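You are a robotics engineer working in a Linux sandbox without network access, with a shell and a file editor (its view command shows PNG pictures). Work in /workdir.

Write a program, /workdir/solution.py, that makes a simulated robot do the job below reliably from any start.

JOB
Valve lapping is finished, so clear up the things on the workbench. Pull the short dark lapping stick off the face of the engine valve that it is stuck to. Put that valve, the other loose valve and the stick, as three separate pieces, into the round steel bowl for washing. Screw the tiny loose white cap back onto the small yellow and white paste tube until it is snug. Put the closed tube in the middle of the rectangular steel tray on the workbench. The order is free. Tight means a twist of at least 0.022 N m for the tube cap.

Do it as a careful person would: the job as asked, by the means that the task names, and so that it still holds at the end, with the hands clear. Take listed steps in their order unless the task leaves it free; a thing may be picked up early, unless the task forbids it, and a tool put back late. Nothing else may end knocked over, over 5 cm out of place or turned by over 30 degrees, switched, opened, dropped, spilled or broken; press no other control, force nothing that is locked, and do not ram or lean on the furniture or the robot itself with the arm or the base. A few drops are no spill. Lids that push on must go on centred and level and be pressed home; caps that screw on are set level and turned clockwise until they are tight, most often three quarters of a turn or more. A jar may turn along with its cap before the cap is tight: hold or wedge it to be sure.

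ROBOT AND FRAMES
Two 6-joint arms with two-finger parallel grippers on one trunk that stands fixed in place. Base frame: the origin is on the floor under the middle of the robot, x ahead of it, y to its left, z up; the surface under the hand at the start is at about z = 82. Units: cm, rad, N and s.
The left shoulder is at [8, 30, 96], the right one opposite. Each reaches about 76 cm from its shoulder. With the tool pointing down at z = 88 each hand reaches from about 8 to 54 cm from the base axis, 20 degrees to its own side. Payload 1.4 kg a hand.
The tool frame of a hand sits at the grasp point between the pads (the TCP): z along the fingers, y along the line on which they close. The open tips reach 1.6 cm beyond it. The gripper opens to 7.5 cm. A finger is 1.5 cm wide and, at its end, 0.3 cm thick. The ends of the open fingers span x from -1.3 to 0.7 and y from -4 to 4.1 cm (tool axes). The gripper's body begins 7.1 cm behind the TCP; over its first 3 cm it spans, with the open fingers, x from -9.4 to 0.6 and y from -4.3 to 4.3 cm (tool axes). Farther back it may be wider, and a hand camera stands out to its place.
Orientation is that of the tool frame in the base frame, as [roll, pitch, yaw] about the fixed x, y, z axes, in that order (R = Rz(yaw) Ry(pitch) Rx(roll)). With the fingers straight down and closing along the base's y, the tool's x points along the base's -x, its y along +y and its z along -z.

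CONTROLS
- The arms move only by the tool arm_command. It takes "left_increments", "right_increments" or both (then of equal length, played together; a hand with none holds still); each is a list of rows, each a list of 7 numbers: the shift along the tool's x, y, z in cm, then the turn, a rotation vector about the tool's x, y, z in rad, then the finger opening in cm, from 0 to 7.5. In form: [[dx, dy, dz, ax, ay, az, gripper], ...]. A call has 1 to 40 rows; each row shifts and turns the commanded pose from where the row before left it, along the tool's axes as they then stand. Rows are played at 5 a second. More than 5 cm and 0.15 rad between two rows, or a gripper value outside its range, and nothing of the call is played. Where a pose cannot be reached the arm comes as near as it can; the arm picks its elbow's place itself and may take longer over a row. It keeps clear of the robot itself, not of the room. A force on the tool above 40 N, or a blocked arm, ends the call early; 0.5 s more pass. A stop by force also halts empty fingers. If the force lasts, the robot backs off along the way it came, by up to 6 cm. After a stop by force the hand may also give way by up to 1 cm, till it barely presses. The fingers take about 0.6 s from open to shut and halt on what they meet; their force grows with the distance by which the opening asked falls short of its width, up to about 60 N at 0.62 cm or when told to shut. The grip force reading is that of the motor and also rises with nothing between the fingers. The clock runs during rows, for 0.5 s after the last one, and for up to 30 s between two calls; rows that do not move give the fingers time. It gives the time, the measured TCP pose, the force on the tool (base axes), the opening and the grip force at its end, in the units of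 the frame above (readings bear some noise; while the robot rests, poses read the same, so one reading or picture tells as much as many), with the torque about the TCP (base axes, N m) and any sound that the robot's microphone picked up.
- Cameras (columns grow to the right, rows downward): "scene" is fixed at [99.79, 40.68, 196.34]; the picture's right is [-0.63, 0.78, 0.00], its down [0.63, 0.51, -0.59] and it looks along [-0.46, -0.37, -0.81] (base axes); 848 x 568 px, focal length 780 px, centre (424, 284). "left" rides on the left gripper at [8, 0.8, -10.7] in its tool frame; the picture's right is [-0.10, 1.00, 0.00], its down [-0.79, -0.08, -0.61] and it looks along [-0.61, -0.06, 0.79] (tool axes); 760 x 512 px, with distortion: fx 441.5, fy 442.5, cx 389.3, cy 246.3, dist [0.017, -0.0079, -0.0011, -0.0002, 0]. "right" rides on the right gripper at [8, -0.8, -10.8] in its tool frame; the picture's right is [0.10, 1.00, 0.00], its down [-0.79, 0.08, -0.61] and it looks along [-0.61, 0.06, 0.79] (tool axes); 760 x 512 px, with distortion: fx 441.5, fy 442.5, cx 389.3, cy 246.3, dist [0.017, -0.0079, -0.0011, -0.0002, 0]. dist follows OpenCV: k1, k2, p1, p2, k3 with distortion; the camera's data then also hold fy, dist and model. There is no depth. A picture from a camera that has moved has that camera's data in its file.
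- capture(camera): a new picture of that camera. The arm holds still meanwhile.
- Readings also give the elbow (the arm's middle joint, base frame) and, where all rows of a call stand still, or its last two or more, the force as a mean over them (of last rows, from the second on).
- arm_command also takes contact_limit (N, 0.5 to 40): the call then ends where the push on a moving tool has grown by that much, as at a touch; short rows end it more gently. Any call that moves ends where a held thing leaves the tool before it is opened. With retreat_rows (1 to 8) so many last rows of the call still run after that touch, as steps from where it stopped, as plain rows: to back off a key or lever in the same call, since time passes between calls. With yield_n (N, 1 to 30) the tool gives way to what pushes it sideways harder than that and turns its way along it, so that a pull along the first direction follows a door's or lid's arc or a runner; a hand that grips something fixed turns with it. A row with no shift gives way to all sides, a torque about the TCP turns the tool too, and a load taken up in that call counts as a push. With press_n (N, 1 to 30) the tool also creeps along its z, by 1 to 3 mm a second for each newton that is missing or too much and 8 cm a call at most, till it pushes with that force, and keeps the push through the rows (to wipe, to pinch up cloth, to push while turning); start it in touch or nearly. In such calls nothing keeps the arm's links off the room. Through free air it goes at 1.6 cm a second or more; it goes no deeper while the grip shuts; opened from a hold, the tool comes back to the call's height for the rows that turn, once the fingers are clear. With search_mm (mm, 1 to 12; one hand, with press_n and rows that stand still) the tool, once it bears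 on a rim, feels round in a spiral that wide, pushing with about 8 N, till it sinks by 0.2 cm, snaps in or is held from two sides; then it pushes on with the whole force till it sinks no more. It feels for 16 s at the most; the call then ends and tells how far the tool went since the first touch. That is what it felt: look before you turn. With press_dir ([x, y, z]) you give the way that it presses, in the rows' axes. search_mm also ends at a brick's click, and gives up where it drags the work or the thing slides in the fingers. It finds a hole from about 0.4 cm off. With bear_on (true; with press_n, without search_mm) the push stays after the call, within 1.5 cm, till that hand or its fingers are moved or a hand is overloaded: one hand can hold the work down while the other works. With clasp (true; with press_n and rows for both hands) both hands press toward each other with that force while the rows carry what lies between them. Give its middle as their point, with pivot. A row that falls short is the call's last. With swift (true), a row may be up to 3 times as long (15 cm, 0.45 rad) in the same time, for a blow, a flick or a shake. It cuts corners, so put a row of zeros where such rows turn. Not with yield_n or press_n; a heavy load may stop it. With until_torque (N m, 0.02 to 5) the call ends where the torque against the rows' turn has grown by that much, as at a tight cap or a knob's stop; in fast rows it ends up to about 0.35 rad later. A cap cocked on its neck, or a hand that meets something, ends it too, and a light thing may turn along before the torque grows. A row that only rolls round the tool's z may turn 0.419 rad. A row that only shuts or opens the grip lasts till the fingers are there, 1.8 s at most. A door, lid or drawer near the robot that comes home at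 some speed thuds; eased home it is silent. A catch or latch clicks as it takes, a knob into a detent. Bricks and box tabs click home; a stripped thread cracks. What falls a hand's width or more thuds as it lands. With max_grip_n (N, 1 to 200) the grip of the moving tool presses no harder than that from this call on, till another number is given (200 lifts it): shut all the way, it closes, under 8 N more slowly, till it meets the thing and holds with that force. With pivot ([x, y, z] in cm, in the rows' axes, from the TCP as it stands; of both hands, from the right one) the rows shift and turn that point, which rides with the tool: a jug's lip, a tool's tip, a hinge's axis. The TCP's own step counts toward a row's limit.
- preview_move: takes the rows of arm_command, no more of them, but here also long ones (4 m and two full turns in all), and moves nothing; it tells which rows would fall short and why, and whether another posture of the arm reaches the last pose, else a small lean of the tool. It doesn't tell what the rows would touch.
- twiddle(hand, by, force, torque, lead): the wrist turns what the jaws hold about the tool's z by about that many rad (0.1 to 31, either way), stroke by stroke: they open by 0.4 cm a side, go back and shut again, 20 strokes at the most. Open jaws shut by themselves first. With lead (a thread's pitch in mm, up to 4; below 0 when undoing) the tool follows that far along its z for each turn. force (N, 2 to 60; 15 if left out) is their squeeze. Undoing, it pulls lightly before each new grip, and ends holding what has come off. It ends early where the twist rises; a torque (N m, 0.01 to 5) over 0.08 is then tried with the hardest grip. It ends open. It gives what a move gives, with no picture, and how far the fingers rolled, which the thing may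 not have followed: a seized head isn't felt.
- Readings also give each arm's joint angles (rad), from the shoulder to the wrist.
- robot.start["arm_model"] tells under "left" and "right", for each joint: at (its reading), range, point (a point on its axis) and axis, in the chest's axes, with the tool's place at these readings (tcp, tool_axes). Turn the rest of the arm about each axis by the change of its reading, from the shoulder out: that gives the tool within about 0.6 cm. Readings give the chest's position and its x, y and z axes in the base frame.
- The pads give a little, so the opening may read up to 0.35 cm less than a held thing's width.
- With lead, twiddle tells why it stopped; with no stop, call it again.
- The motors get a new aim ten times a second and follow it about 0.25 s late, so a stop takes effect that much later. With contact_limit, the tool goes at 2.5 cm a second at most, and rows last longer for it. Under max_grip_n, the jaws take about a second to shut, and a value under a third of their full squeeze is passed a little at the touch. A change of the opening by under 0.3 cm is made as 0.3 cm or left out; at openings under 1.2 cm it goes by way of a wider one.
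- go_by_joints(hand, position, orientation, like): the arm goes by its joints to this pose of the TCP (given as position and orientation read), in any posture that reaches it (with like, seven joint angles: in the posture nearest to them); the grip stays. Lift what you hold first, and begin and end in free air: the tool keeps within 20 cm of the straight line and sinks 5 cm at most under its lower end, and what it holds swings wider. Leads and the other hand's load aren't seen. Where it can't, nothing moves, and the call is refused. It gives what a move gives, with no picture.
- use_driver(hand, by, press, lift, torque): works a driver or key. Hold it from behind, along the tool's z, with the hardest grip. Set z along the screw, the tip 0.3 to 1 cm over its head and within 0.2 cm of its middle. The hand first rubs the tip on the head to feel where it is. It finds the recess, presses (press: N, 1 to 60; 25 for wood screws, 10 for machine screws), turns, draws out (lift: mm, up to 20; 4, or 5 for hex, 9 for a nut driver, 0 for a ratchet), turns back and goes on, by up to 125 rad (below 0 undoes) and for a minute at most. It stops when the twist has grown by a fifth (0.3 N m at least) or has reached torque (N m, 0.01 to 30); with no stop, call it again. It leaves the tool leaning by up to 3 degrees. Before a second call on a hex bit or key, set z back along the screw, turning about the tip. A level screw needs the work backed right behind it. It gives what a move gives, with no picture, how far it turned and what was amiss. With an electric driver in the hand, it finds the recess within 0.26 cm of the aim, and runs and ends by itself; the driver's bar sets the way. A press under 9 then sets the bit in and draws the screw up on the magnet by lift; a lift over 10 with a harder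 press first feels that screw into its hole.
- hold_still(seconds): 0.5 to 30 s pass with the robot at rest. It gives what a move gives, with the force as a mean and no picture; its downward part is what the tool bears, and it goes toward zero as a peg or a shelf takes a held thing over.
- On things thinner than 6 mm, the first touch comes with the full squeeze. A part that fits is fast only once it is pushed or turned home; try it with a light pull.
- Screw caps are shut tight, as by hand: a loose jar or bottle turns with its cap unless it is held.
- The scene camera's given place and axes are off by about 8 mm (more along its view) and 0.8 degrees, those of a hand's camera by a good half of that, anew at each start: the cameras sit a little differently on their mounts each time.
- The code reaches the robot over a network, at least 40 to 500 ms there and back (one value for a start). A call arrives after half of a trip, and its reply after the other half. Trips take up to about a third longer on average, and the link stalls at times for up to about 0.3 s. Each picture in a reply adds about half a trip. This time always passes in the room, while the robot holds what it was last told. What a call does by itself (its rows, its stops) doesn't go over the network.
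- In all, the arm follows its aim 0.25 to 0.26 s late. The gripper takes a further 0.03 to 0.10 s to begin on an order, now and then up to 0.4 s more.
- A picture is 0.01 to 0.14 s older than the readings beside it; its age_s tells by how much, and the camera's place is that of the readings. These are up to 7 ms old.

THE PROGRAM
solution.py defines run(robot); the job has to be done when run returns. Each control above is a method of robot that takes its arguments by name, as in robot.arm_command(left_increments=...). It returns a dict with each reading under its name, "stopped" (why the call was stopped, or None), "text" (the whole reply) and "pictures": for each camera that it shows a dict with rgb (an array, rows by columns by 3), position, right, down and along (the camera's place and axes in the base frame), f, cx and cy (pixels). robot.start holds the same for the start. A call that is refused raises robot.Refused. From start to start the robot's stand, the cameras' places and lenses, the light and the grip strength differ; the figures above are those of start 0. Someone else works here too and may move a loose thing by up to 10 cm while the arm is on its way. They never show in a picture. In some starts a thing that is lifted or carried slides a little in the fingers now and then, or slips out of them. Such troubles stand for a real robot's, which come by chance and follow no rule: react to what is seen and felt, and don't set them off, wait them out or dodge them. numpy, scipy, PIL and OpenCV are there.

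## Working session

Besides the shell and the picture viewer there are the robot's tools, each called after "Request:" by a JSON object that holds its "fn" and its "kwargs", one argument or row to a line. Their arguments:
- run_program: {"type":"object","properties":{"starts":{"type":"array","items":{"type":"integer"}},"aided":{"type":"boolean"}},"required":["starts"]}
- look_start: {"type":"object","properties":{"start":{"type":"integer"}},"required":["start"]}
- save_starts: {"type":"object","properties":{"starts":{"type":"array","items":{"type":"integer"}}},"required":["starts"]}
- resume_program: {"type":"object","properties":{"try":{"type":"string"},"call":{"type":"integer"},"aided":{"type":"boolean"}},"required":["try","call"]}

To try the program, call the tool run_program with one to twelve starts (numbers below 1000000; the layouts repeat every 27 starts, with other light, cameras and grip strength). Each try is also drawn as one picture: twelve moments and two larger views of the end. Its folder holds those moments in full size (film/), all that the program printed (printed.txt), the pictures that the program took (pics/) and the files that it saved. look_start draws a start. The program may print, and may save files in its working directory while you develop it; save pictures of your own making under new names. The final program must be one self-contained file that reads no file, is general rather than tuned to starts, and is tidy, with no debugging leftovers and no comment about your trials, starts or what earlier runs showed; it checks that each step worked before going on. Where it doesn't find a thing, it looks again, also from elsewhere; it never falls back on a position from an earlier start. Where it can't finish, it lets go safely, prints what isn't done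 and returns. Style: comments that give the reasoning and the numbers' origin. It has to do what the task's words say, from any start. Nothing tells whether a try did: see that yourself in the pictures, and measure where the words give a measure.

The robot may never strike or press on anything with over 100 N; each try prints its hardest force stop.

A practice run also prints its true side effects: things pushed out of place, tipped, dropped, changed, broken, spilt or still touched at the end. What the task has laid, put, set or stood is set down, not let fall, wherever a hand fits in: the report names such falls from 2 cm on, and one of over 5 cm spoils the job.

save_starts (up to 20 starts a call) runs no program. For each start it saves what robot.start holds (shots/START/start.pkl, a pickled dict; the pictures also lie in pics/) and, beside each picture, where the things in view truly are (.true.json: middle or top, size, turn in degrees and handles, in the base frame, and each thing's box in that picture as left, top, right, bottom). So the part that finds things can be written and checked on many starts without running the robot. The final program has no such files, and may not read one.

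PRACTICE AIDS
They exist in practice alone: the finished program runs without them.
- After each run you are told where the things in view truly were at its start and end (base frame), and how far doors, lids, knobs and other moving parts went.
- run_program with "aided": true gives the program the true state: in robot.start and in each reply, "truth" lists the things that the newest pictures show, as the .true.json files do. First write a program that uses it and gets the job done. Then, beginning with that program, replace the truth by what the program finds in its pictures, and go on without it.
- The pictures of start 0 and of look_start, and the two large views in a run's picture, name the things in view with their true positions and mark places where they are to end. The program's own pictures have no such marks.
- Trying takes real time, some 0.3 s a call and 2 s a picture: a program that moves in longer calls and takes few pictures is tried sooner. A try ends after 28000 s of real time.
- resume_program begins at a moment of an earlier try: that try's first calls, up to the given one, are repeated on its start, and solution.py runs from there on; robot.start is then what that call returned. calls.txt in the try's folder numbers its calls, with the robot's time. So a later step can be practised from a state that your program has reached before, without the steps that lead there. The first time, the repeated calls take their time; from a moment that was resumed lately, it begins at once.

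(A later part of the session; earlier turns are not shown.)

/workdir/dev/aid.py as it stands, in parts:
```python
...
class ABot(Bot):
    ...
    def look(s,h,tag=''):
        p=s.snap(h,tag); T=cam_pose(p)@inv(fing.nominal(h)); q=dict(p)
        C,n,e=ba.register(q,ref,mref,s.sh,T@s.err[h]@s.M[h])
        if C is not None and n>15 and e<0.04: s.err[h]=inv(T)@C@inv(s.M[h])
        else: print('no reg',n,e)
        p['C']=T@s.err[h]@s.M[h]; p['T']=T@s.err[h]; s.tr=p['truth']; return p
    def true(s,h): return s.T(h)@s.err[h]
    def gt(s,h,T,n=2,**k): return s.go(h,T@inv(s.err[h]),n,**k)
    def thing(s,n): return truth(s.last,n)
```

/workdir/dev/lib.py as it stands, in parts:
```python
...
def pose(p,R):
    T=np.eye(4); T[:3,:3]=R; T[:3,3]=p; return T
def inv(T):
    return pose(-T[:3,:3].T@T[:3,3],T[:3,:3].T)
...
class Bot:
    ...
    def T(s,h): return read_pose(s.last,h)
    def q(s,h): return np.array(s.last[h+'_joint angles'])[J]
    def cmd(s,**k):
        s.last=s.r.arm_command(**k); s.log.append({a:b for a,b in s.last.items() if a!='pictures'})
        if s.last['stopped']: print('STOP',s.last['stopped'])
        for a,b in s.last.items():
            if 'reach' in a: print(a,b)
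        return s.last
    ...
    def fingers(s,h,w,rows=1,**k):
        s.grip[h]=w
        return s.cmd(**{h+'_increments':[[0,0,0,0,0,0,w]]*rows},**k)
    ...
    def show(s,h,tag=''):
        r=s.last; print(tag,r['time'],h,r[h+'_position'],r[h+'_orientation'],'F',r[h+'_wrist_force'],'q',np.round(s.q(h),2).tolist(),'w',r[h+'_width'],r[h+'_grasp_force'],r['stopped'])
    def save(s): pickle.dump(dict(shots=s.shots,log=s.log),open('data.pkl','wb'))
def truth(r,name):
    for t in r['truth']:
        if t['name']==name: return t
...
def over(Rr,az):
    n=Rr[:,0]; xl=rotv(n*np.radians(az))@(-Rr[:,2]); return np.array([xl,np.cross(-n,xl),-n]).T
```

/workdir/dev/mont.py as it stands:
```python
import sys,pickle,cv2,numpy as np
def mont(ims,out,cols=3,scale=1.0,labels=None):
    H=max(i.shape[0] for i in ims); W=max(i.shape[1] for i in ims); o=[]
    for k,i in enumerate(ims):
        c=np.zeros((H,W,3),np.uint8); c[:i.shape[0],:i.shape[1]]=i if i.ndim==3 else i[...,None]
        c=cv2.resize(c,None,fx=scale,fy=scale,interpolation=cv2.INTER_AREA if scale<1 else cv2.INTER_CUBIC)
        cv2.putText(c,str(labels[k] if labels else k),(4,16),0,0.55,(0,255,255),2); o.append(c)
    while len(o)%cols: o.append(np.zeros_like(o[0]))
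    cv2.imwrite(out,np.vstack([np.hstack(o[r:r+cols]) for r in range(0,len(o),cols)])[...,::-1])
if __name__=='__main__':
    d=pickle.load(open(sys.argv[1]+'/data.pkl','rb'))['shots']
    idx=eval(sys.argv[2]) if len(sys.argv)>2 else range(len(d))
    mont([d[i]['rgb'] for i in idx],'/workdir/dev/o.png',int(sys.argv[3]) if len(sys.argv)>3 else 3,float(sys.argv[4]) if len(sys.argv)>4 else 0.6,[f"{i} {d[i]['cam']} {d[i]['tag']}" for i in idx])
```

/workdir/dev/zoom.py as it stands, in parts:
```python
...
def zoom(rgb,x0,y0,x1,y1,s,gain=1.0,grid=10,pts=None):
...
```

```bash
cd /workdir; cat dev/aid.py dev/fing.py dev/shape.py dev/t9.py
```

```text
import sys; sys.path.insert(0,'/workdir/dev')
from lib import *
import ba, fing
np.set_printoptions(precision=2,suppress=True,linewidth=200)
ref,mref=pickle.load(open('/workdir/dev/map.pkl','rb')); V,XM=pickle.load(open('/workdir/dev/V1.pkl','rb'))
class ABot(Bot):
    def __init__(s,robot,st):
        super().__init__(robot); s.st=st
        s.sh=np.array(truth(robot.start,'small steel tray')['centre'][:2])-[56,-22]+[0.34,0]
        s.M={h:fing.mount(h,XM[2*st+(h=='right')]) for h in('left','right')}
        s.err={h:np.eye(4) for h in('left','right')}   # true = read @ err
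    def look(s,h,tag=''):
        p=s.snap(h,tag); T=cam_pose(p)@inv(fing.nominal(h)); q=dict(p)
        C,n,e=ba.register(q,ref,mref,s.sh,T@s.err[h]@s.M[h])
        if C is not None and n>15 and e<0.04: s.err[h]=inv(T)@C@inv(s.M[h])
        else: print('no reg',n,e)
        p['C']=T@s.err[h]@s.M[h]; p['T']=T@s.err[h]; s.tr=p['truth']; return p
    def true(s,h): return s.T(h)@s.err[h]
    def gt(s,h,T,n=2,**k): return s.go(h,T@inv(s.err[h]),n,**k)
    def thing(s,n): return truth(s.last,n)
import sys; sys.path.insert(0,'/workdir/dev')
from lib import *
from scipy.optimize import least_squares
from scipy.ndimage import map_coordinates
def chan(p,s=0.8):
    f=np.log(cv2.GaussianBlur(p['rgb'].astype(np.float32),(0,0),s)+10)
    return np.dstack([f.mean(2),2*cv2.GaussianBlur(f[...,0]-f[...,2],(0,0),0.8)])
def samp(im,uv):
    return cv2.remap(im,uv[...,0].astype(np.float32),uv[...,1].astype(np.float32),cv2.INTER_CUBIC,borderMode=cv2.BORDER_REPLICATE)
def nominal(h):
    s=1 if h=='left' else -1
    R=np.array([[-0.098*s,-0.786,-0.610],[0.995,-0.078*s,-0.060*s],[0,-0.613,0.790]])
    return pose([8,0.78*s,-10.8],Rot.from_matrix(R).as_matrix())
def mount(h,x): 
    N=nominal(h); return pose(N[:3,3]+x[:3],rotv(x[3:])@N[:3,:3])
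V0=np.array([[.6,0,1.55],[.6,.25,1.6],[.6,.27,1.3],[.6,.6,-.6],[.6,.8,-1.3],[.6,1.9,-4.6],[-.6,0,1.55],[-3.5,0,-3.0],[.6,-2.7,-6.4],[.6,-0.6,-6.4]])
SEG=[(0,1,4,0),(2,3,12,0),(4,5,12,0),(6,7,14,0),(0,6,5,0),(8,9,10,1)]
def outline(V,h,w):
    A=[];B=[];m=1 if h=='left' else -1
    for s in(1,-1):
        W=(V+[0,w/2,0])*[1,s*m,1]
        for a,b,n,one in SEG:
            if one and s<0: continue
            if (a,b)==(0,6) and w<4: continue
            t=(np.arange(n)[:,None]+.5)/n; A.append(W[a]+(W[b]-W[a])*t); B.append(A[-1]+unit(W[b]-W[a])*0.05)
    return np.vstack(A),np.vstack(B)
def seek(im,uv,nr,rad):
    t=np.arange(-rad-1,rad+1.01,0.5); v=samp(im,uv[:,None]+nr[:,None]*t[None,:,None])
    g=np.linalg.norm(v[:,4:]-v[:,:-4],axis=2); t=t[2:-2]
    k=np.clip(np.argmax(g*np.exp(-0.5*(t/rad)**2),1),1,len(t)-2); i=np.arange(len(k))
    a,b,c=g[i,k-1],g[i,k],g[i,k+1]
    d=t[k]+0.5*np.clip((a-c)/(2*np.minimum(a-2*b+c,-1e-6)),-1,1)
    return uv+nr*d[:,None],np.clip(b/0.25,0,1)*(b>0.05),g,t
def normals(p,A,B,C):
    uv=proj(p,A,C); d=proj(p,B,C)-uv; d/=np.linalg.norm(d,axis=1)[:,None]; return uv,np.c_[-d[:,1],d[:,0]]
def coarse(p,h,w,V):
    im=chan(p,2.0); gx=cv2.Sobel(im,-1,1,0); gy=cv2.Sobel(im,-1,0,1); A,B=outline(V,h,w)
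    uv,nr=normals(p,A,B,nominal(h)); N=nominal(h)
    D=np.stack(np.meshgrid(np.arange(-1.2,1.21,.08),np.arange(-1.2,1.21,.08),np.arange(-1.8,1.81,.15)),-1).reshape(-1,3)
    Y=((A-N[:3,3])@N[:3,:3])[None]-D[:,None]; u=Y[...,:2]/Y[...,2:]*p['f']+[p['cx'],p['cy']]
    i=np.clip(np.rint(u[...,1]),0,511).astype(int); j=np.clip(np.rint(u[...,0]),0,759).astype(int)
    g=np.minimum(np.linalg.norm(gx[i,j]*nr[:,:1]+gy[i,j]*nr[:,1:],axis=2),0.5).mean(1)
    return np.r_[N[:3,:3]@D[g.argmax()],0,0,0]
def fit(p,h,w,V,x,rads=(8,5,3,2)):
    im=chan(p); A,B=outline(V,h,w)
    for rad in rads:
        uv,nr=normals(p,A,B,mount(h,x)); e,wt,_,_=seek(im,uv,nr,rad)
        s=least_squares(lambda x:np.r_[((proj(p,A,mount(h,x))-e)*nr).sum(1)*wt,x[3:]*30],x,loss='cauchy',f_scale=rad/4); x=s.x
    return x,(e,nr,wt),np.median(np.abs(s.fun[:-3]))
if __name__=='__main__':
    np.set_printoptions(precision=2,suppress=True,linewidth=200)
    from zoom import zoom; from mont import mont
    d=pickle.load(open('runs/005_start5/data.pkl','rb'))['shots']
    # tip corner, triangulated in the camera frame
    p=d[0]; C=nominal('left')
    obs=[(-7.49,(271.5,204)),(-1.48,(360.5,196.5)),(7.49,(498.5,185.5)),(1.48,(406.5,192))]
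    s=least_squares(lambda x:np.r_[np.ravel([proj(p,[.6,w/2,1.55],mount('left',x))-u for w,u in obs]),x[3:]*10],np.zeros(6)); print(s.x,s.fun); x=s.x
    C=mount('left',x)
    def hitp(uv,ax,val):
        r=rays(p,[uv],C)[0]; return C[:3,3]+r*(val-C[ax,3])/r[ax]
    V=V0.copy()
    for k,uv in{1:(506,183),2:(510,187.5),3:(540,225),4:(550,235),5:(660,322),8:(415,408),9:(520,401)}.items(): V[k]=hitp(uv,0,0.6)-[0,3.745,0]
    for k,uv in{6:(496.5,213),7:(523,390)}.items(): V[k]=hitp(uv,1,3.745)-[0,3.745,0]
    print(V); pickle.dump((V,x),open('dev/V0.pkl','wb'))
    mont([zoom(d[i]['rgb'],60,160,760,470,1.3,1.6,0,[proj(p,outline(V,'left',w)[0],C)]) for i,w in((0,7.49),(2,4.48),(3,3),(4,1.48))],'dev/o.png',2)
import sys; sys.path.insert(0,'/workdir/dev')
from lib import *
from fing import chan, samp, seek, normals
from scipy.optimize import least_squares
def app(T,X): return X@T[:3,:3].T+T[:3,3]
# a shape: rows (s, half width, half thickness, ring is an edge), s rising
def inside(S,X,shrink=0.02):
    a=np.interp(X[...,0],S[:,0],S[:,1])-shrink; b=np.interp(X[...,0],S[:,0],S[:,2])-shrink
    return (X[...,0]>S[0,0]+shrink)&(X[...,0]<S[-1,0]-shrink)&((X[...,1]/a)**2+(X[...,2]/np.maximum(b,1e-3))**2<1)
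def in_fingers(X,w):
    x,y,z=X[...,0],np.abs(X[...,1])-w/2,X[...,2]
    f=(z<1.7)&(x<0.7)&(x>-0.7-0.85*(1.6-z))&(y>-0.06)&(y<np.interp(z,[-4.5,-1,1.6],[2.3,0.85,0.35]))
    return f|((z<-6.1)&(x<0.7)&(x>-9.4)&(np.abs(X[...,1])<5))
def surf(S,s,ph):
    return np.stack([s+0*ph,np.interp(s,S[:,0],S[:,1])*np.cos(ph),np.interp(s,S[:,0],S[:,2])*np.sin(ph)],-1)
def contour(S,eye,gap=0.15):
    "returns (s, phi, is_ring) of outline points seen from eye (shape frame)"
    out=[]; ph=np.linspace(0,2*np.pi,73)
    for (s0,a0,b0,_),(s1,a1,b1,_) in zip(S,S[1:]):
        n=max(1,int((s1-s0)/gap)); s=(s0+(s1-s0)*(np.arange(n)+.5)/n)[:,None]
        P=surf(S,s,ph); N=np.cross(surf(S,s,ph+1e-3)-P,surf(S,s+1e-4,ph)-P); d=(N*(P-eye)).sum(-1)
        i,j=np.nonzero(d[:,:-1]*d[:,1:]<0)
        out.append(np.c_[s[i,0],ph[j]+ph[1]*d[i,j]/(d[i,j]-d[i,j+1]),np.zeros(len(i))])
    for s,a,b,e in S:
        if e:
            n=max(10,int(np.pi*(a+b)/gap)); out.append(np.c_[np.full(n,s),(np.arange(n)+.5)*2*np.pi/n,np.ones(n)])
    return np.vstack(out)
STEPS=np.r_[np.arange(0.05,1,0.05),np.arange(1,12,0.15)]
def visible(S,T,eye,hide=(),gap=0.15):
    e=app(inv(T),eye); c=contour(S,e,gap); P=surf(S,c[:,0],c[:,1]); d=e-P; d/=np.linalg.norm(d,axis=1)[:,None]
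    ray=P[:,None]+d[:,None]*STEPS[:,None]; bad=inside(S,ray).any(1); W=app(T,ray)
    for f in hide: bad|=f(W).any(1)
    return c[~bad]
def pts(S,c): return surf(S,c[:,0],c[:,1]),surf(S,c[:,0]+1e-3*(1-c[:,2]),c[:,1]+1e-2*c[:,2])
def nudge(T,x): return T@pose(x[:3],rotv(x[3:6]))
def fitshape(mk,z0,views,prior,rads=(8,5,3,2),gap=0.15):
    "mk(z,k)->(S,T) for view k; views: (pic,C,hide)"
    z=np.array(z0,float); ims=[chan(v[0]) for v in views]
    for rad in rads:
        obs=[]
        for k,((p,C,hide),im) in enumerate(zip(views,ims)):
            S,T=mk(z,k); c=visible(S,T,C[:3,3],hide,gap); A,B=pts(S,c); uv,nr=normals(p,app(T,A),app(T,B),C)
            ok=np.isfinite(nr).all(1)&(uv>3).all(1)&(uv<np.array(im.shape[1::-1])-4).all(1); c,uv,nr=c[ok],uv[ok],nr[ok]
            e,wt,_,_=seek(im,uv,nr,rad); u=np.interp(c[:,0],S[:,0],np.arange(len(S))); obs.append((u,c,e,nr,wt))
        def f(z):
            r=[]
            for k,((p,C,_),(u,c,e,nr,wt)) in enumerate(zip(views,obs)):
                S,T=mk(z,k); r.append(((proj(p,app(T,surf(S,np.interp(u,np.arange(len(S)),S[:,0]),c[:,1])),C)-e)*nr).sum(1)*wt)
            return np.concatenate(r+[prior(z)])
        s=least_squares(f,z,loss='cauchy',f_scale=max(0.5,rad/4),x_scale='jac',max_nfev=30); z=s.x
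    return z,np.median(np.abs(s.fun[:sum(len(o[0]) for o in obs)]))
def overlay(p,C,things,hide=(),size=560,gain=1.3,pad=12,gap=0.15):
    from zoom import zoom
    U=[proj(p,app(T,pts(S,visible(S,T,C[:3,3],hide,gap))[0]),C) for S,T in things]; a=np.vstack(U); c=(a.min(0)+a.max(0))/2; r=int(min(250,(a.max(0)-a.min(0)).max()/2+pad))
    H,W=p['rgb'].shape[:2]; x=int(np.clip(c[0]-r,0,W-2*r)); y=int(np.clip(c[1]-r,0,H-2*r))
    return zoom(p['rgb'],x,y,x+2*r,y+2*r,size/(2*r),gain,0,U)
def lying(x,y,z,yaw,pitch,roll=0): return pose([x,y,z],rotv([0,0,yaw])@rotv([0,-pitch,0])@rotv([roll,0,0]))
import sys; sys.path.insert(0,'/workdir/dev')
from shape import *
from mont import mont
np.set_printoptions(precision=3,suppress=True,linewidth=200)
d=pickle.load(open('runs/008_start5/data.pkl','rb'))['shots']
V,XM=pickle.load(open('dev/V1.pkl','rb')); import fing
M={h:fing.mount(h,XM[10+(h=='right')]) for h in('left','right')}
def tube(z):
    L,y1,y0,sh,nz,rn,rs,wc,w1,t1,w0,t0,rb=z
    return np.array([[-L,wc,.03,1],[-y1,w1,t1,1],[-y0,w0,t0,1],[-sh-.03,rb,rs,0],[-sh,rs,rs,1],[-nz,rn,rn,1],[0,rn,rn,1]])
def cap(z): return np.array([[-z[0],z[1],z[1],1],[0,z[2],z[2],1]])
pairs=[(d[i],d[i+1]) for i in(14,16,18,24)]
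# frames: everything in each camera's own tool frame
rel=[inv(r['T'])@l['T'] for l,r in pairs]
TU=pose([1.95,0,0.85],np.eye(3)); CA=pose([0,0,0.9],rotv([0,np.pi/2,0]))
def poses(z,k): return nudge(TU,z[:6]),nudge(CA,np.r_[z[6:9],0,z[9:11]]),nudge(rel[k],z[27+6*k:33+6*k])
z0=np.r_[np.zeros(11),6.24,5.2,3.25,1.0,.52,.31,.95,1.99,1.8,.2,1.45,.5,.97, .88,.735,.735,np.zeros(24)]
views=[];spec=[]
for k,(l,r) in enumerate(pairs):
    for p in(l,r):
        h=p['cam']; toR=rel[k] if h=='left' else np.eye(4); toL=inv(rel[k])@toR
        hide=[lambda X,T=toR:in_fingers(app(T,X),2.74),lambda X,T=toL:in_fingers(app(T,X),1.5)]
        hc=lambda X,T=inv(CA)@toL:inside(cap([.9,.74,.74]),app(T,X),-0.05)
        views.append((p,M[h],hide+[hc])); spec.append((k,h,'t'))
        views.append((p,M[h],hide)); spec.append((k,h,'c'))
def mk(z,i):
    k,h,o=spec[i]; tu,ca,re=poses(z,k)
    if o=='t': return tube(z[11:24]),(tu if h=='right' else inv(re)@tu)
    return cap(z[24:27]),(ca if h=='left' else re@ca)
W=lambda wd:np.r_[1,1,1,5,5,5,1,3,1,5,20,np.full(16,wd),np.tile([5,5,5,100,100,100],4)]
z,er=fitshape(mk,z0,views,lambda z:(z-z0)*W(300),(10,6)); print(z[:11],er)
z,er=fitshape(mk,z,views,lambda z:(z-z0)*W(10),(4,3,2)); print(z[:11],'\n',z[11:27],'\n',z[27:].reshape(-1,6),er)
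print(poses(z,0)[:2])
mont([overlay(views[i][0],views[i][1],[mk(z,i),mk(z,i+1)],views[i][2][:2],560,1.5) for i in(4,6,8,10,0,12)],'dev/o.png',3)
```

```bash
cd /workdir; cat dev/mont.py dev/zoom.py; python3 dev/mont.py runs/008_start5 "[16,17]" 2 1.0; cat runs/008_start5/calls.txt | tail -22; python3 - <<'E'
import pickle
d=pickle.load(open('runs/008_start5/data.pkl','rb'))
print(d['log'][-1])
E
```

```text
import sys,pickle,cv2,numpy as np
def mont(ims,out,cols=3,scale=1.0,labels=None):
    H=max(i.shape[0] for i in ims); W=max(i.shape[1] for i in ims); o=[]
    for k,i in enumerate(ims):
        c=np.zeros((H,W,3),np.uint8); c[:i.shape[0],:i.shape[1]]=i if i.ndim==3 else i[...,None]
        c=cv2.resize(c,None,fx=scale,fy=scale,interpolation=cv2.INTER_AREA if scale<1 else cv2.INTER_CUBIC)
        cv2.putText(c,str(labels[k] if labels else k),(4,16),0,0.55,(0,255,255),2); o.append(c)
    while len(o)%cols: o.append(np.zeros_like(o[0]))
    cv2.imwrite(out,np.vstack([np.hstack(o[r:r+cols]) for r in range(0,len(o),cols)])[...,::-1])
if __name__=='__main__':
    d=pickle.load(open(sys.argv[1]+'/data.pkl','rb'))['shots']
    idx=eval(sys.argv[2]) if len(sys.argv)>2 else range(len(d))
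    mont([d[i]['rgb'] for i in idx],'/workdir/dev/o.png',int(sys.argv[3]) if len(sys.argv)>3 else 3,float(sys.argv[4]) if len(sys.argv)>4 else 0.6,[f"{i} {d[i]['cam']} {d[i]['tag']}" for i in idx])
import cv2,numpy as np
def zoom(rgb,x0,y0,x1,y1,s,gain=1.0,grid=10,pts=None):
    a=np.clip(rgb[y0:y1,x0:x1]*gain,0,255).astype(np.uint8); a=cv2.resize(a,None,fx=s,fy=s,interpolation=cv2.INTER_CUBIC)
    if grid:
        for x in range(-(-x0//grid)*grid,x1,grid):
            u=int((x-x0+.5)*s); cv2.line(a,(u,0),(u,6),(255,255,0),1); cv2.putText(a,str(x),(u-12,30),0,0.35,(255,255,0),1)
            for y in range(-(-y0//grid)*grid,y1,grid): a[int((y-y0+.5)*s),u]=(0,255,255)
        for y in range(-(-y0//grid)*grid,y1,grid):
            v=int((y-y0+.5)*s); cv2.line(a,(0,v),(6,v),(255,255,0),1); cv2.putText(a,str(y),(8,v+4),0,0.35,(255,255,0),1)
    for k,P in enumerate(pts or []):
        for u,v in np.reshape(P,(-1,2)):
            if np.isfinite(u+v) and abs(u)+abs(v)<1e4: cv2.circle(a,(int((u-x0+.5)*s*16),int((v-y0+.5)*s*16)),16,[(0,255,0),(255,0,0),(0,128,255)][k%3],-1,cv2.LINE_AA,4)
    return a
50 65.9 s capture
51 66.6 s capture
52 69.1 s arm_command
53 69.9 s arm_command
54 70.1 s capture
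55 70.8 s capture
56 73.3 s arm_command
57 74.2 s arm_command
58 74.4 s capture
59 75.1 s capture
60 77.7 s arm_command
61 78.6 s arm_command
62 78.8 s capture
63 79.5 s capture
64 82.1 s arm_command
65 82.9 s arm_command
66 83.1 s capture
67 84.0 s capture
68 87.6 s arm_command
69 88.5 s arm_command
70 88.7 s capture
71 89.4 s capture
{'stopped': None, 'text': "time: 88.5\nleft_position: [32.46, 3.9, 98.41]\nleft_orientation: [-2.822, 0.174, 3.135]\nleft_wrist_force: [-3.2, 3.2, -2.0]\nleft_ft_torque: [-0.01, 0.02, 0.02]\nleft_width: 1.41\nleft_grasp_force: 11.8\nleft_joint angles: [0.639, 0.206, 0.0, 1.609, 0.998, 1.414, 0.63]\nleft_elbow: [11.9, 25.61, 121.79]\nright_position: [34.19, 2.11, 94.14]\nright_orientation: [3.035, -1.251, 2.197]\nright_wrist_force: [-3.2, 1.3, 0.6]\nright_ft_torque: [-0.05, -0.01, 0.01]\nright_width: 2.74\nright_grasp_force: 17.0\nright_joint angles: [0.438, 0.775, 0.0, 1.557, 1.042, 0.326, 1.292]\nright_elbow: [24.5, -21.29, 114.88]\nleft joints allow a turn about the tool's z of: [2.793, -1.396]\nchest position: [0.01, -0.02, 95.99]\nchest axes: [[1.0, 0.0, 0.0], [0.0, 1.0, 0.0], [0.0, 0.0, 1.0]]", 'time': 88.5, 'left_position': [32.46, 3.9, 98.41], 'left_orientation': [-2.822, 0.174, 3.135], 'left_wrist_force': [-3.2, 3.2, -2.0], 'left_ft_torque': [-0.01, 0.02, 0.02], 'left_width': 1.41, 'left_grasp_force': 11.8, 'left_joint angles': [0.639, 0.206, 0.0, 1.609, 0.998, 1.414, 0.63], 'left_elbow': [11.9, 25.61, 121.79], 'right_position': [34.19, 2.11, 94.14], 'right_orientation': [3.035, -1.251, 2.197], 'right_wrist_force': [-3.2, 1.3, 0.6], 'right_ft_torque': [-0.05, -0.01, 0.01], 'right_width': 2.74, 'right_grasp_force': 17.0, 'right_joint angles': [0.438, 0.775, 0.0, 1.557, 1.042, 0.326, 1.292], 'right_elbow': [24.5, -21.29, 114.88], "left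 joints allow a turn about the tool's z of": [2.793, -1.396], 'chest position': [0.01, -0.02, 95.99], 'chest axes': [[1.0, 0.0, 0.0], [0.0, 1.0, 0.0], [0.0, 0.0, 1.0]], 'truth': [{'name': 'intake valve', 'centre': [46.9, 5.4, 83.5], 'size': [2.5, 2.5, 6.8], 'yaw': -90.0, 'tilt': 95, 'foot_top_z': [81.8, 85.3]}, {'name': 'steel wash bowl', 'centre': [58.0, 18.0, 85.0], 'size': [14.6, 14.2, 6.0], 'yaw': -90.0, 'tilt': 0, 'foot_top_z': [82.0, 88.0]}, {'name': 'exhaust valve', 'centre': [42.9, 15.2, 82.6], 'size': [2.1, 2.1, 6.8], 'yaw': 148.0, 'tilt': 83, 'foot_top_z': [81.0, 84.3]}, {'name': 'lapping stick', 'centre': [40.9, 8.2, 82.9], 'size': [1.8, 1.8, 6.6], 'yaw': -90.0, 'tilt': 95, 'foot_top_z': [81.6, 84.3]}, {'name': 'valve paste tube', 'centre': [33.9, 2.5, 92.7], 'size': [1.9, 3.9, 6.2], 'yaw': -60.0, 'tilt': 17, 'foot_top_z': [89.4, 95.9]}, {'name': 'small steel tray', 'centre': [56.0, -22.0, 84.0], 'size': [20.0, 13.5, 4.0], 'yaw': -90.0, 'tilt': 0, 'foot_top_z': [82.0, 86.0]}, {'name': 'tube cap', 'centre': [32.7, 4.0, 97.1], 'size': [1.5, 1.4, 0.9], 'yaw': -54.0, 'tilt': 20, 'foot_top_z': [96.4, 97.8]}, {'name': 'left workbench drawer', 'centre': [44.7, 26.7, 67.0], 'handles': [[23.6, 26.8, 70.0]], 'moves': 'slides', 'axis': [-1.0, 0.0, 0.0], 'now': 0.0, 'shut_open': [0.0, 32.0]}]}
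```

View /workdir/dev/o.png

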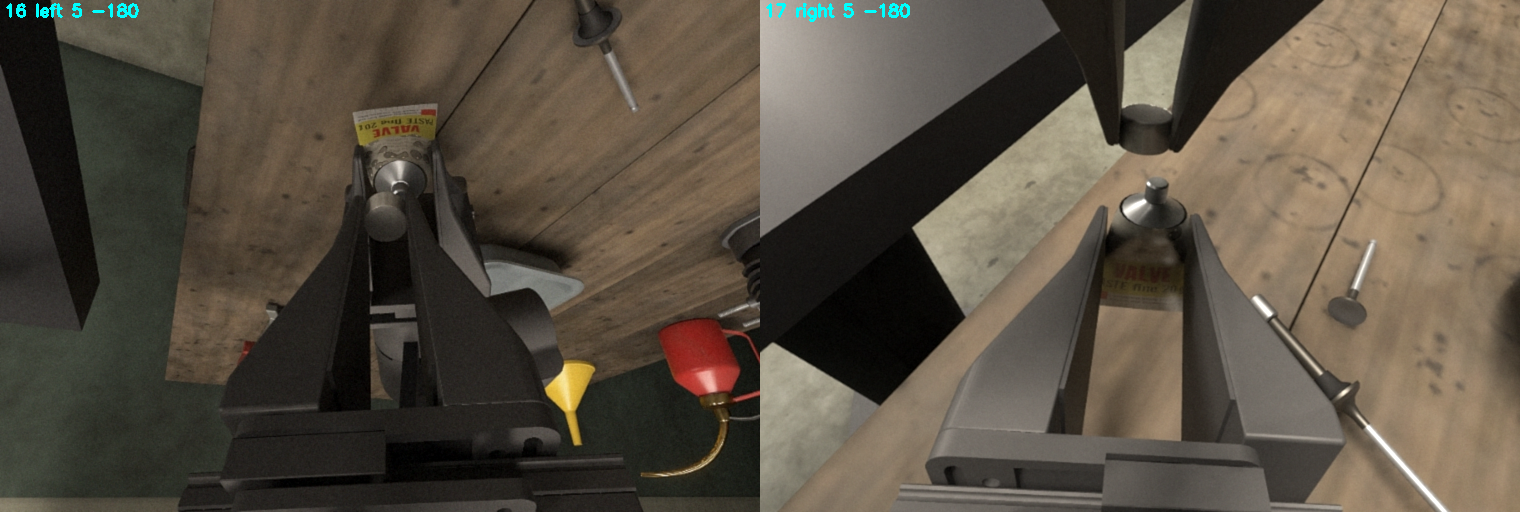

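```bash
cd /workdir; python3 - <<'E'
s=open('dev/aid.py').read()
s=s.replace("s.sh=np.array(truth(robot.start,'small steel tray')['centre'][:2])-[56,-22]+[0.34,0]","s.sh=np.array([(0,0),(5,0),(5,10),(0,5),(5,5)][st%27%5])+[0.34,0]")
open('dev/aid.py','w').write(s)
E
cat > solution.py <<'E'
import sys; sys.path.insert(0,'/workdir/dev')
from aid import *
def run(robot):
    b=ABot(robot,5)
    try:
        b.look('left'); b.look('right')
        def goal(d,az,off=(0,0)):
            TR=b.true('right'); R=over(TR[:3,:3],az); tip=TR[:3,3]+TR[:3,:3]@[1.98,0.08+off[0],0.93+off[1]]
            return pose(tip+TR[:3,0]*d-R@[-0.12,0,1.82],R)
        def rel():
            X=inv(b.true('right'))@b.true('left'); return (X@[-0.12,0,1.82,1])[:3]-[1.98,.08,.93], X[:3,2]
        for d in(1.5,0.8,0.4):
            b.gt('left',goal(d,-170)); b.look('left',d); b.look('right',d); print(d,rel()); b.show('left')
        b.gt('left',goal(0.3,-170)); b.look('left',d); b.look('right',d); print(d,rel()); b.show('left')
        r=b.cmd(left_increments=[[0,0,0,0,0,0,0]]*8,press_n=3); print(r['text'][:600]); b.look('left','press'); b.look('right','press'); print(rel())
        print(b.thing('tube cap'),b.thing('valve paste tube'))
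        r=robot.twiddle(hand='left',by=3.0,force=10,lead=1.5); b.last=r; print(r['text']); b.look('left','tw'); b.look('right','tw'); print(rel())
        print(b.thing('tube cap'),b.thing('valve paste tube'))
    finally: b.save()
E
```

```text
(no output)
```

Request:
{"fn": "resume_program", "kwargs": {
  "try": "008_start5",
  "call": 69,
  "aided": true
}}

```text
start 5: the program ran to its end; ended at 178 s after 24 calls; force stops 0; side effects: crate paste tube is still touched; picture: runs/009_start5/film.png
truly, at the start (base frame, cm): intake valve middle [46.9, 5.4, 83.5], turned -90.0 degrees; steel wash bowl middle [58.0, 18.0, 85.0], turned -90.0 degrees; exhaust valve middle [42.9, 15.2, 82.6], turned 148.0 degrees; lapping stick middle [40.9, 8.2, 82.9], turned -90.0 degrees; valve paste tube middle [40.0, -16.1, 82.9], turned 90.0 degrees; small steel tray middle [56.0, -22.0, 84.0], turned -90.0 degrees; wire brush middle [37.4, -48.6, 82.8], turned -90.0 degrees; paint brush middle [60.0, -48.0, 82.7], turned -70.0 degrees; tube cap middle [40.0, 0.0, 82.4], turned -90.0 degrees; cotton rag middle [62.8, 57.6, 82.1], its own corners [[52.0, 68.3, 82.2], [52.1, 46.7, 82.2], [73.9, 46.8, 82.1], [73.5, 68.8, 82.2]], 98% lying open
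truly, at the end (base frame, cm): intake valve middle [46.9, 5.4, 83.5], turned -90.0 degrees; steel wash bowl middle [58.0, 18.0, 85.0], turned -90.0 degrees; exhaust valve middle [42.9, 15.2, 82.6], turned 148.0 degrees; lapping stick middle [40.9, 8.2, 82.9], turned -90.0 degrees; valve paste tube middle [34.2, 2.1, 92.2], turned -60.0 degrees; small steel tray middle [56.0, -22.0, 84.0], turned -90.0 degrees; tube cap middle [33.8, 3.1, 95.2], turned 168.0 degrees; left workbench drawer middle [44.7, 26.7, 67.0], slid to 0.0 (shut 0.0, open 32.0); right workbench drawer middle [44.7, -31.8, 67.0], slid to 0.0 (shut 0.0, open 32.0); cylinder head middle [78.4, -0.5, 86.5], turned 180.0 degrees
truly, parts that move: right workbench drawer slides from 0 (shut) to 320 (open) mm: 0 at the start, 0 to 0 on the way, 0 at the end; left workbench drawer slides from 0 (shut) to 320 (open) mm: 0 at the start, 0 to 0 on the way, 0 at the end
e
0.4 (array([ 0.41, -0.02, -0.2 ]), array([-1.,  0., -0.]))
 100.5 left [33.56, 3.37, 97.65] [-3.095, 0.352, 2.252] F [-1.6, 1.6, 1.0] q [0.74, 0.27, 1.52, 1.0, 1.47, -0.14] w 1.41 11.7 None
0.4 (array([ 0.18, -0.08,  0.09]), array([-1.  , -0.  ,  0.01]))
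 104.0 left [33.45, 3.51, 97.35] [-3.093, 0.345, 2.253] F [0.2, -1.4, 1.5] q [0.74, 0.27, 1.54, 1.0, 1.47, -0.14] w 1.41 11.4 None
time: 107.8
left_position: [33.63, 3.2, 96.77]
left_orientation: [-3.089, 0.356, 2.257]
left_wrist_force: [-0.9, -0.2, 4.6]
left_mean force: [-0.48, -0.18, 3.79]
left_ft_torque: [0.07, 0.05, -0.02]
left_width: 1.41
left_grasp_force: 11.6
left_joint angles: [0.742, 0.278, 0.0, 1.557, 0.962, 1.47, -0.134]
left_elbow: [12.81, 23.8, 121.39]
right_position: [34.26, 2.01, 93.82]
right_orientation: [3.042, -1.236, 2.192]
right_wrist_force: [-1.8, -0.3, 0.2]
right_mean force: [-2.28, 0.01, -0.39]
right_ft_torque: [0.07, 0.11, -0.03]
right_width: 2.74
right_grasp_force: 16.9
right_joint angles: [0.436,
(array([-0.05, -0.06, -0.03]), array([-1.  , -0.  ,  0.01]))
{'name': 'tube cap', 'centre': [33.6, 3.2, 95.5], 'size': [1.5, 1.4, 0.9], 'yaw': -105.0, 'tilt': 17, 'foot_top_z': [94.7, 96.2]} {'name': 'valve paste tube', 'centre': [34.0, 2.3, 92.3], 'size': [1.9, 3.9, 6.2], 'yaw': -60.0, 'tilt': 18, 'foot_top_z': [89.1, 95.6]}
time: 177.3
left_position: [34.23, 2.12, 94.89]
left_orientation: [2.831, -0.112, 0.243]
left_wrist_force: [-1.4, 0.9, -0.1]
left_mean force: [-1.2, 1.45, 0.86]
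left_ft_torque: [-0.06, -0.03, 0.01]
left_width: 1.79
left_grasp_force: 18.0
left_joint angles: [0.859, 0.119, 0.0, 1.894, 0.801, 1.527, -2.051]
left_elbow: [9.39, 26.09, 122.2]
right_position: [34.4, 1.85, 93.72]
right_orientation: [3.038, -1.239, 2.196]
right_wrist_force: [-1.5, 0.3, -0.2]
right_mean force: [-1.58, -0.94, -0.52]
right_ft_torque: [-0.03, -0.01, -0.03]
right_width: 2.7
right_grasp_force: 16.9
right_joint angles: [0.431, 0.784, 0.0, 1.55, 1.052, 0.34, 1.278]
right_elbow: [24.69, -21.43, 114.68]
chest position: [0.01, -0.02, 95.99]
chest axes: [[1.0, 0.0, 0.0], [0.0, 1.0, 0.0], [0.0, 0.0, 1.0]]
fingers rolled: 1.606
strokes: 5
stopped: the arm has no room for the strokes
(array([-2.28,  0.17,  0.07]), array([-1.  ,  0.01,  0.06]))
{'name': 'tube cap', 'centre': [33.8, 3.1, 95.2], 'size': [1.5, 1.4, 0.9], 'yaw': 168.0, 'tilt': 19, 'foot_top_z': [94.5, 96.0]} {'name': 'valve paste tube', 'centre': [34.2, 2.1, 92.2], 'size': [1.9, 3.9, 6.2], 'yaw': -60.0, 'tilt': 19, 'foot_top_z': [88.9, 95.5]}
```

```bash
cd /workdir; python3 - <<'E'
import sys; sys.path.insert(0,'dev')
import pickle; from mont import mont; from zoom import zoom
d=pickle.load(open('runs/009_start5/data.pkl','rb'))['shots']
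mont([zoom(p['rgb'],290,100,490,300,2.4,1.5,0) for p in d[-6:]],'dev/o.png',3,1,[p['cam']+str(p['tag']) for p in d[-6:]])
E
```

```text
(no output)
```

View /workdir/dev/o.png

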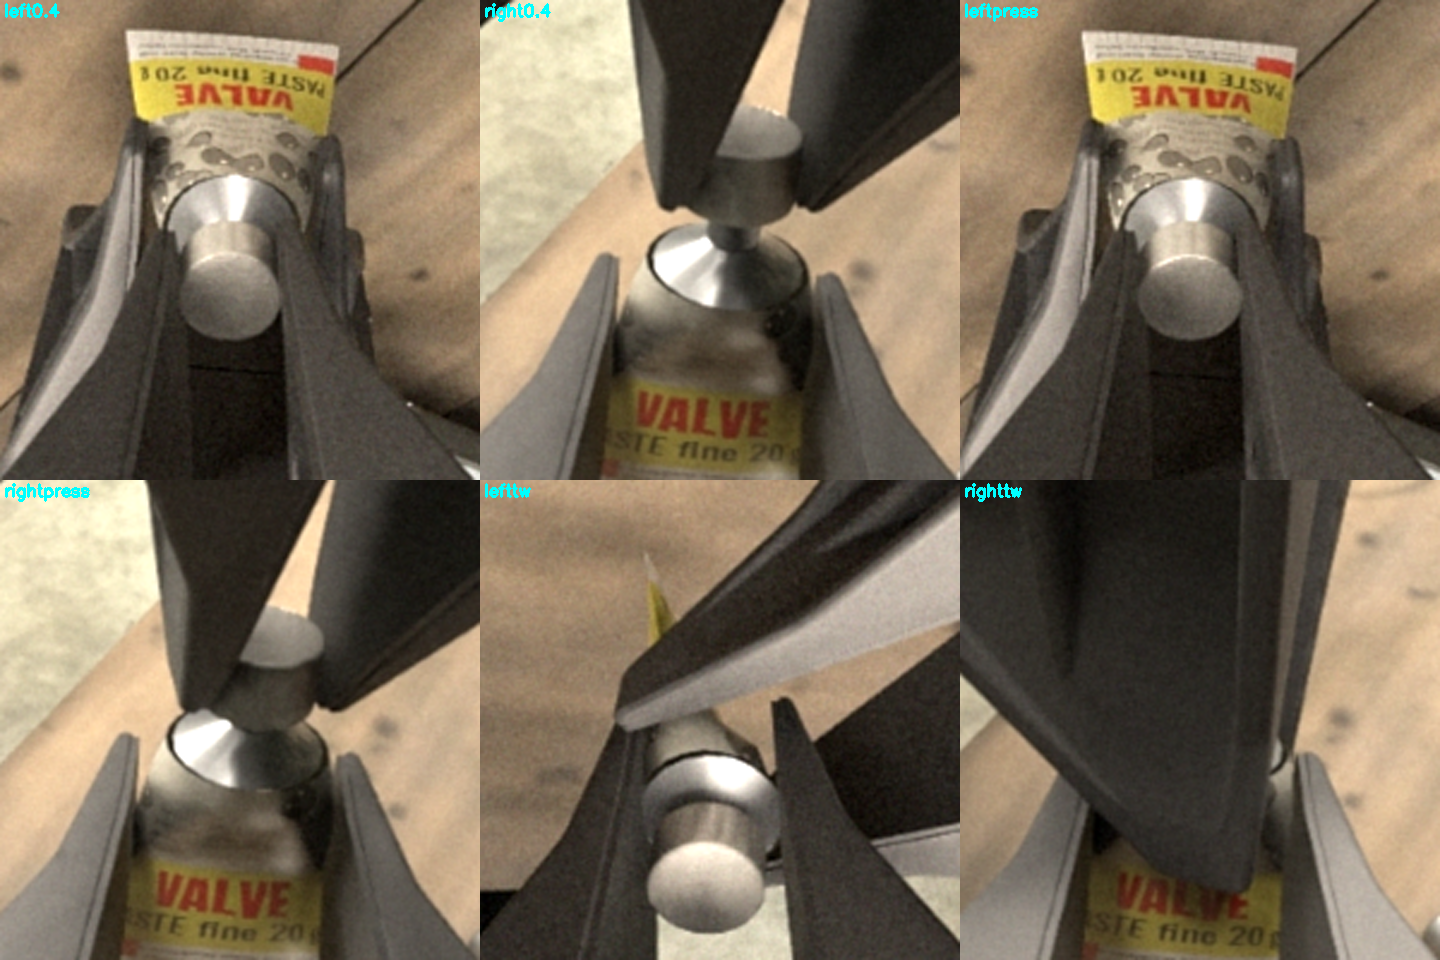

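```bash
cd /workdir; tail -12 runs/009_start5/calls.txt
cat > solution.py <<'E'
import sys; sys.path.insert(0,'/workdir/dev')
from aid import *
def run(robot):
    b=ABot(robot,5)
    def st(tag):
        c,t=b.thing('tube cap'),b.thing('valve paste tube'); r=b.last
        print(tag,'q6 %.2f'%b.q('left')[5],'cap',c['yaw'],c['tilt'],'tube',t['yaw'],t['tilt'],'d %.2f'%np.linalg.norm(np.subtract(c['centre'],t['centre'])),'F',r['left_wrist_force'],'Tz %.3f'%(b.T('left')[:3,2]@r['left_ft_torque']),'w',r['left_width'],r['left_grasp_force'],'rel',(inv(b.T('right'))@b.T('left'))[:3,3],[ (k,v) for k,v in r.items() if 'sound' in k or 'hear' in k])
    def turn(a,**k):
        n=int(np.ceil(abs(a)/0.12)); b.cmd(left_increments=[[0,0,0,0,0,a/n,b.grip['left']]]*n,**k)
    try:
        b.look('left'); b.look('right'); st('start')
        turn(0.7,press_n=2); st('a'); turn(0.7,press_n=2); st('b'); b.look('left','s0')
        for k in range(4):
            b.fingers('left',2.4,2); turn(-2.4); st('back'); b.look('left','back'); b.fingers('left',0,5,max_grip_n=6); st('shut')
            for j in range(3): turn(0.8); st('t')
        b.look('left','end'); b.look('right','end')
    finally: b.save()
E
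```

```text
82 100.6 s capture
83 101.4 s capture
84 103.1 s arm_command
85 104.0 s arm_command
86 104.1 s capture
87 104.8 s capture
88 107.8 s arm_command
89 107.9 s capture
90 108.7 s capture
91 177.3 s twiddle
92 177.5 s capture
93 178.2 s capture
```

Request:
{"fn": "resume_program", "kwargs": {
  "try": "009_start5",
  "call": 88,
  "aided": true
}}

```text
start 5: the program ran to its end; ended at 178 s after 35 calls; force stops 0; side effects: crate paste tube was dropped, not set down; valve paste tube was let fall 9 cm into its place; picture: runs/010_start5/film.png
truly, at the start (base frame, cm): intake valve middle [46.9, 5.4, 83.5], turned -90.0 degrees; steel wash bowl middle [58.0, 18.0, 85.0], turned -90.0 degrees; exhaust valve middle [42.9, 15.2, 82.6], turned 148.0 degrees; lapping stick middle [40.9, 8.2, 82.9], turned -90.0 degrees; valve paste tube middle [40.0, -16.1, 82.9], turned 90.0 degrees; small steel tray middle [56.0, -22.0, 84.0], turned -90.0 degrees; wire brush middle [37.4, -48.6, 82.8], turned -90.0 degrees; paint brush middle [60.0, -48.0, 82.7], turned -70.0 degrees; tube cap middle [40.0, 0.0, 82.4], turned -90.0 degrees; cotton rag middle [62.8, 57.6, 82.1], its own corners [[52.0, 68.3, 82.2], [52.1, 46.7, 82.2], [73.9, 46.8, 82.1], [73.5, 68.8, 82.2]], 98% lying open
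truly, at the end (base frame, cm): intake valve middle [46.9, 5.4, 83.5], turned -90.0 degrees; steel wash bowl middle [58.0, 18.0, 85.0], turned -90.0 degrees; exhaust valve middle [42.9, 15.2, 82.6], turned 148.0 degrees; lapping stick middle [40.9, 8.2, 82.9], turned -90.0 degrees; valve paste tube middle [34.8, 1.0, 82.9], turned -54.0 degrees; small steel tray middle [56.0, -22.0, 84.0], turned -90.0 degrees; tube cap middle [33.4, 3.9, 83.0], turned -156.0 degrees; cylinder head middle [78.4, -0.5, 86.5], turned 180.0 degrees
truly, parts that move: right workbench drawer slides from 0 (shut) to 320 (open) mm: 0 at the start, 0 to 0 on the way, 0 at the end
el [ 3.24  0.12 -0.06] []
back q6 0.76 cap 178.0 17 tube -60.0 17 d 3.25 F [-0.6, -0.4, -0.4] Tz 0.069 w 2.39 0.1 rel [2.01 0.31 0.42] []
shut q6 0.76 cap 178.0 20 tube -60.0 20 d 3.20 F [2.5, -2.4, 1.9] Tz 0.000 w 1.86 9.0 rel [2.05 0.28 0.41] []
t q6 0.06 cap 174.0 28 tube -66.0 28 d 3.23 F [-2.2, 3.0, -1.7] Tz -0.058 w 1.98 9.3 rel [2.12 0.35 0.03] []
STOP stopped in row 6 (left hand): the held thing left the tool; the commanded pose is now the measured one
t q6 -0.46 cap 176.0 35 tube -66.0 35 d 3.21 F [0.0, -0.4, -0.9] Tz 0.012 w 0.0 44.0 rel [ 2.2  -0.15 -0.84] []
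t q6 -1.19 cap 176.0 35 tube -66.0 35 d 3.21 F [0.8, 1.5, -0.8] Tz -0.029 w 0.0 43.9 rel [ 2.05 -0.01 -0.77] []
STOP stopped in row 2 (right hand): the held thing left the tool; the commanded pose is now the measured one
back q6 0.99 cap -156.0 88 tube -54.0 87 d 3.22 F [-1.9, 0.4, -0.1] Tz 0.064 w 2.39 0.1 rel [ 2.14 -0.55 -0.67] []
shut q6 0.98 cap -156.0 88 tube -54.0 87 d 3.22 F [0.9, -0.8, 0.1] Tz -0.018 w 0.04 0.1 rel [ 2.14 -0.43 -0.57] []
t q6 0.26 cap -156.0 88 tube -54.0 87 d 3.22 F [-1.6, 1.8, -0.9] Tz -0.058 w 0.04 0.0 rel [ 2.53 -0.36 -0.53] []
t q6 -0.45 cap -156.0 88 tube -54.0 87 d 3.22 F [5.8, -4.5, 2.0] Tz -0.086 w 0.04 0.1 rel [ 2.17 -0.44 -0.63] []
t q6 -1.19 cap -156.0 88 tube -54.0 87 d 3.22 F [2.7, -1.3, 0.5] Tz -0.035 w 0.04 0.1 rel [ 2.23 -0.32 -0.66] []
back q6 0.98 cap -156.0 88 tube -54.0 87 d 3.22 F [-0.6, 0.1, -1.1] Tz 0.027 w 2.43 0.2 rel [ 2.15 -0.54 -0.55] []
shut q6 0.99 cap -156.0 88 tube -54.0 87 d 3.22 F [0.2, -1.0, -0.3] Tz 0.009 w 0.08 0.0 rel [ 2.16 -0.5  -0.56] []
t q6 0.27 cap -156.0 88 tube -54.0 87 d 3.22 F [-0.8, 0.5, 0.6] Tz -0.094 w 0.08 0.0 rel [ 2.53 -0.4  -0.63] []
t q6 -0.45 cap -156.0 88 tube -54.0 87 d 3.22 F [4.2, -4.4, 1.2] Tz -0.069 w 0.08 0.0 rel [ 2.17 -0.41 -0.67] []
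t q6 -1.19 cap -156.0 88 tube -54.0 87 d 3.22 F [5.0, -4.9, 1.7] Tz -0.032 w 0.08 0.1 rel [ 2.23 -0.33 -0.51] []
back q6 0.98 cap -156.0 88 tube -54.0 87 d 3.22 F [1.3, -0.6, 0.3] Tz 0.020 w 2.39 0.1 rel [ 2.13 -0.57 -0.47] []
shut q6 0.99 cap -156.0 88 tube -54.0 87 d 3.22 F [1.9, -2.1, -0.4] Tz 0.019 w 0.0 0.1 rel [ 2.14 -0.55 -0.49] []
t q6 0.27 cap -156.0 88 tube -54.0 87 d 3.22 F [-4.9, 6.5, -3.3] Tz -0.044 w 0.0 0.1 rel [ 2.58 -0.5  -0.63] []
t q6 -0.45 cap -156.0 88 tube -54.0 87 d 3.22 F [6.5, -5.2, 1.9] Tz -0.062 w 0.0 0.1 rel [ 2.2  -0.43 -0.51] []
t q6 -1.19 cap -156.0 88 tube -54.0 87 d 3.22 F [1.0, -0.1, -0.5] Tz -0.037 w 0.0 0.0 rel [ 2.22 -0.39 -0.54] []
```

```bash
cd /workdir; cat runs/010_start5/printed.txt;  python3 - <<'E'
import sys; sys.path.insert(0,'dev')
import pickle; from mont import mont; from zoom import zoom
d=pickle.load(open('runs/010_start5/data.pkl','rb'))['shots']
mont([zoom(p['rgb'],290,100,490,300,1.8,1.5,0) for p in d[-8:]],'dev/o.png',4,1,[p['cam']+str(p['tag']) for p in d[-8:]])
E
```

```text
start q6 -0.13 cap -105.0 17 tube -60.0 18 d 3.35 F [-0.9, 0.0, 4.6] Tz 0.039 w 1.41 12.3 rel [3.22 0.14 0.31] []
a q6 -0.75 cap -143.0 18 tube -60.0 18 d 3.27 F [2.5, -1.9, 5.1] Tz -0.102 w 1.41 11.8 rel [3.22 0.16 0.05] []
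b q6 -1.41 cap 179.0 19 tube -60.0 18 d 3.16 F [0.9, -0.2, 3.0] Tz -0.056 w 1.41 11.9 rel [ 3.24  0.12 -0.06] []
back q6 0.76 cap 178.0 17 tube -60.0 17 d 3.25 F [-0.6, -0.4, -0.4] Tz 0.069 w 2.39 0.1 rel [2.01 0.31 0.42] []
shut q6 0.76 cap 178.0 20 tube -60.0 20 d 3.20 F [2.5, -2.4, 1.9] Tz 0.000 w 1.86 9.0 rel [2.05 0.28 0.41] []
t q6 0.06 cap 174.0 28 tube -66.0 28 d 3.23 F [-2.2, 3.0, -1.7] Tz -0.058 w 1.98 9.3 rel [2.12 0.35 0.03] []
STOP stopped in row 6 (left hand): the held thing left the tool; the commanded pose is now the measured one
t q6 -0.46 cap 176.0 35 tube -66.0 35 d 3.21 F [0.0, -0.4, -0.9] Tz 0.012 w 0.0 44.0 rel [ 2.2  -0.15 -0.84] []
t q6 -1.19 cap 176.0 35 tube -66.0 35 d 3.21 F [0.8, 1.5, -0.8] Tz -0.029 w 0.0 43.9 rel [ 2.05 -0.01 -0.77] []
STOP stopped in row 2 (right hand): the held thing left the tool; the commanded pose is now the measured one
back q6 0.99 cap -156.0 88 tube -54.0 87 d 3.22 F [-1.9, 0.4, -0.1] Tz 0.064 w 2.39 0.1 rel [ 2.14 -0.55 -0.67] []
shut q6 0.98 cap -156.0 88 tube -54.0 87 d 3.22 F [0.9, -0.8, 0.1] Tz -0.018 w 0.04 0.1 rel [ 2.14 -0.43 -0.57] []
t q6 0.26 cap -156.0 88 tube -54.0 87 d 3.22 F [-1.6, 1.8, -0.9] Tz -0.058 w 0.04 0.0 rel [ 2.53 -0.36 -0.53] []
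t q6 -0.45 cap -156.0 88 tube -54.0 87 d 3.22 F [5.8, -4.5, 2.0] Tz -0.086 w 0.04 0.1 rel [ 2.17 -0.44 -0.63] []
t q6 -1.19 cap -156.0 88 tube -54.0 87 d 3.22 F [2.7, -1.3, 0.5] Tz -0.035 w 0.04 0.1 rel [ 2.23 -0.32 -0.66] []
back q6 0.98 cap -156.0 88 tube -54.0 87 d 3.22 F [-0.6, 0.1, -1.1] Tz 0.027 w 2.43 0.2 rel [ 2.15 -0.54 -0.55] []
shut q6 0.99 cap -156.0 88 tube -54.0 87 d 3.22 F [0.2, -1.0, -0.3] Tz 0.009 w 0.08 0.0 rel [ 2.16 -0.5  -0.56] []
t q6 0.27 cap -156.0 88 tube -54.0 87 d 3.22 F [-0.8, 0.5, 0.6] Tz -0.094 w 0.08 0.0 rel [ 2.53 -0.4  -0.63] []
t q6 -0.45 cap -156.0 88 tube -54.0 87 d 3.22 F [4.2, -4.4, 1.2] Tz -0.069 w 0.08 0.0 rel [ 2.17 -0.41 -0.67] []
t q6 -1.19 cap -156.0 88 tube -54.0 87 d 3.22 F [5.0, -4.9, 1.7] Tz -0.032 w 0.08 0.1 rel [ 2.23 -0.33 -0.51] []
back q6 0.98 cap -156.0 88 tube -54.0 87 d 3.22 F [1.3, -0.6, 0.3] Tz 0.020 w 2.39 0.1 rel [ 2.13 -0.57 -0.47] []
shut q6 0.99 cap -156.0 88 tube -54.0 87 d 3.22 F [1.9, -2.1, -0.4] Tz 0.019 w 0.0 0.1 rel [ 2.14 -0.55 -0.49] []
t q6 0.27 cap -156.0 88 tube -54.0 87 d 3.22 F [-4.9, 6.5, -3.3] Tz -0.044 w 0.0 0.1 rel [ 2.58 -0.5  -0.63] []
t q6 -0.45 cap -156.0 88 tube -54.0 87 d 3.22 F [6.5, -5.2, 1.9] Tz -0.062 w 0.0 0.1 rel [ 2.2  -0.43 -0.51] []
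t q6 -1.19 cap -156.0 88 tube -54.0 87 d 3.22 F [1.0, -0.1, -0.5] Tz -0.037 w 0.0 0.0 rel [ 2.22 -0.39 -0.54] []
```

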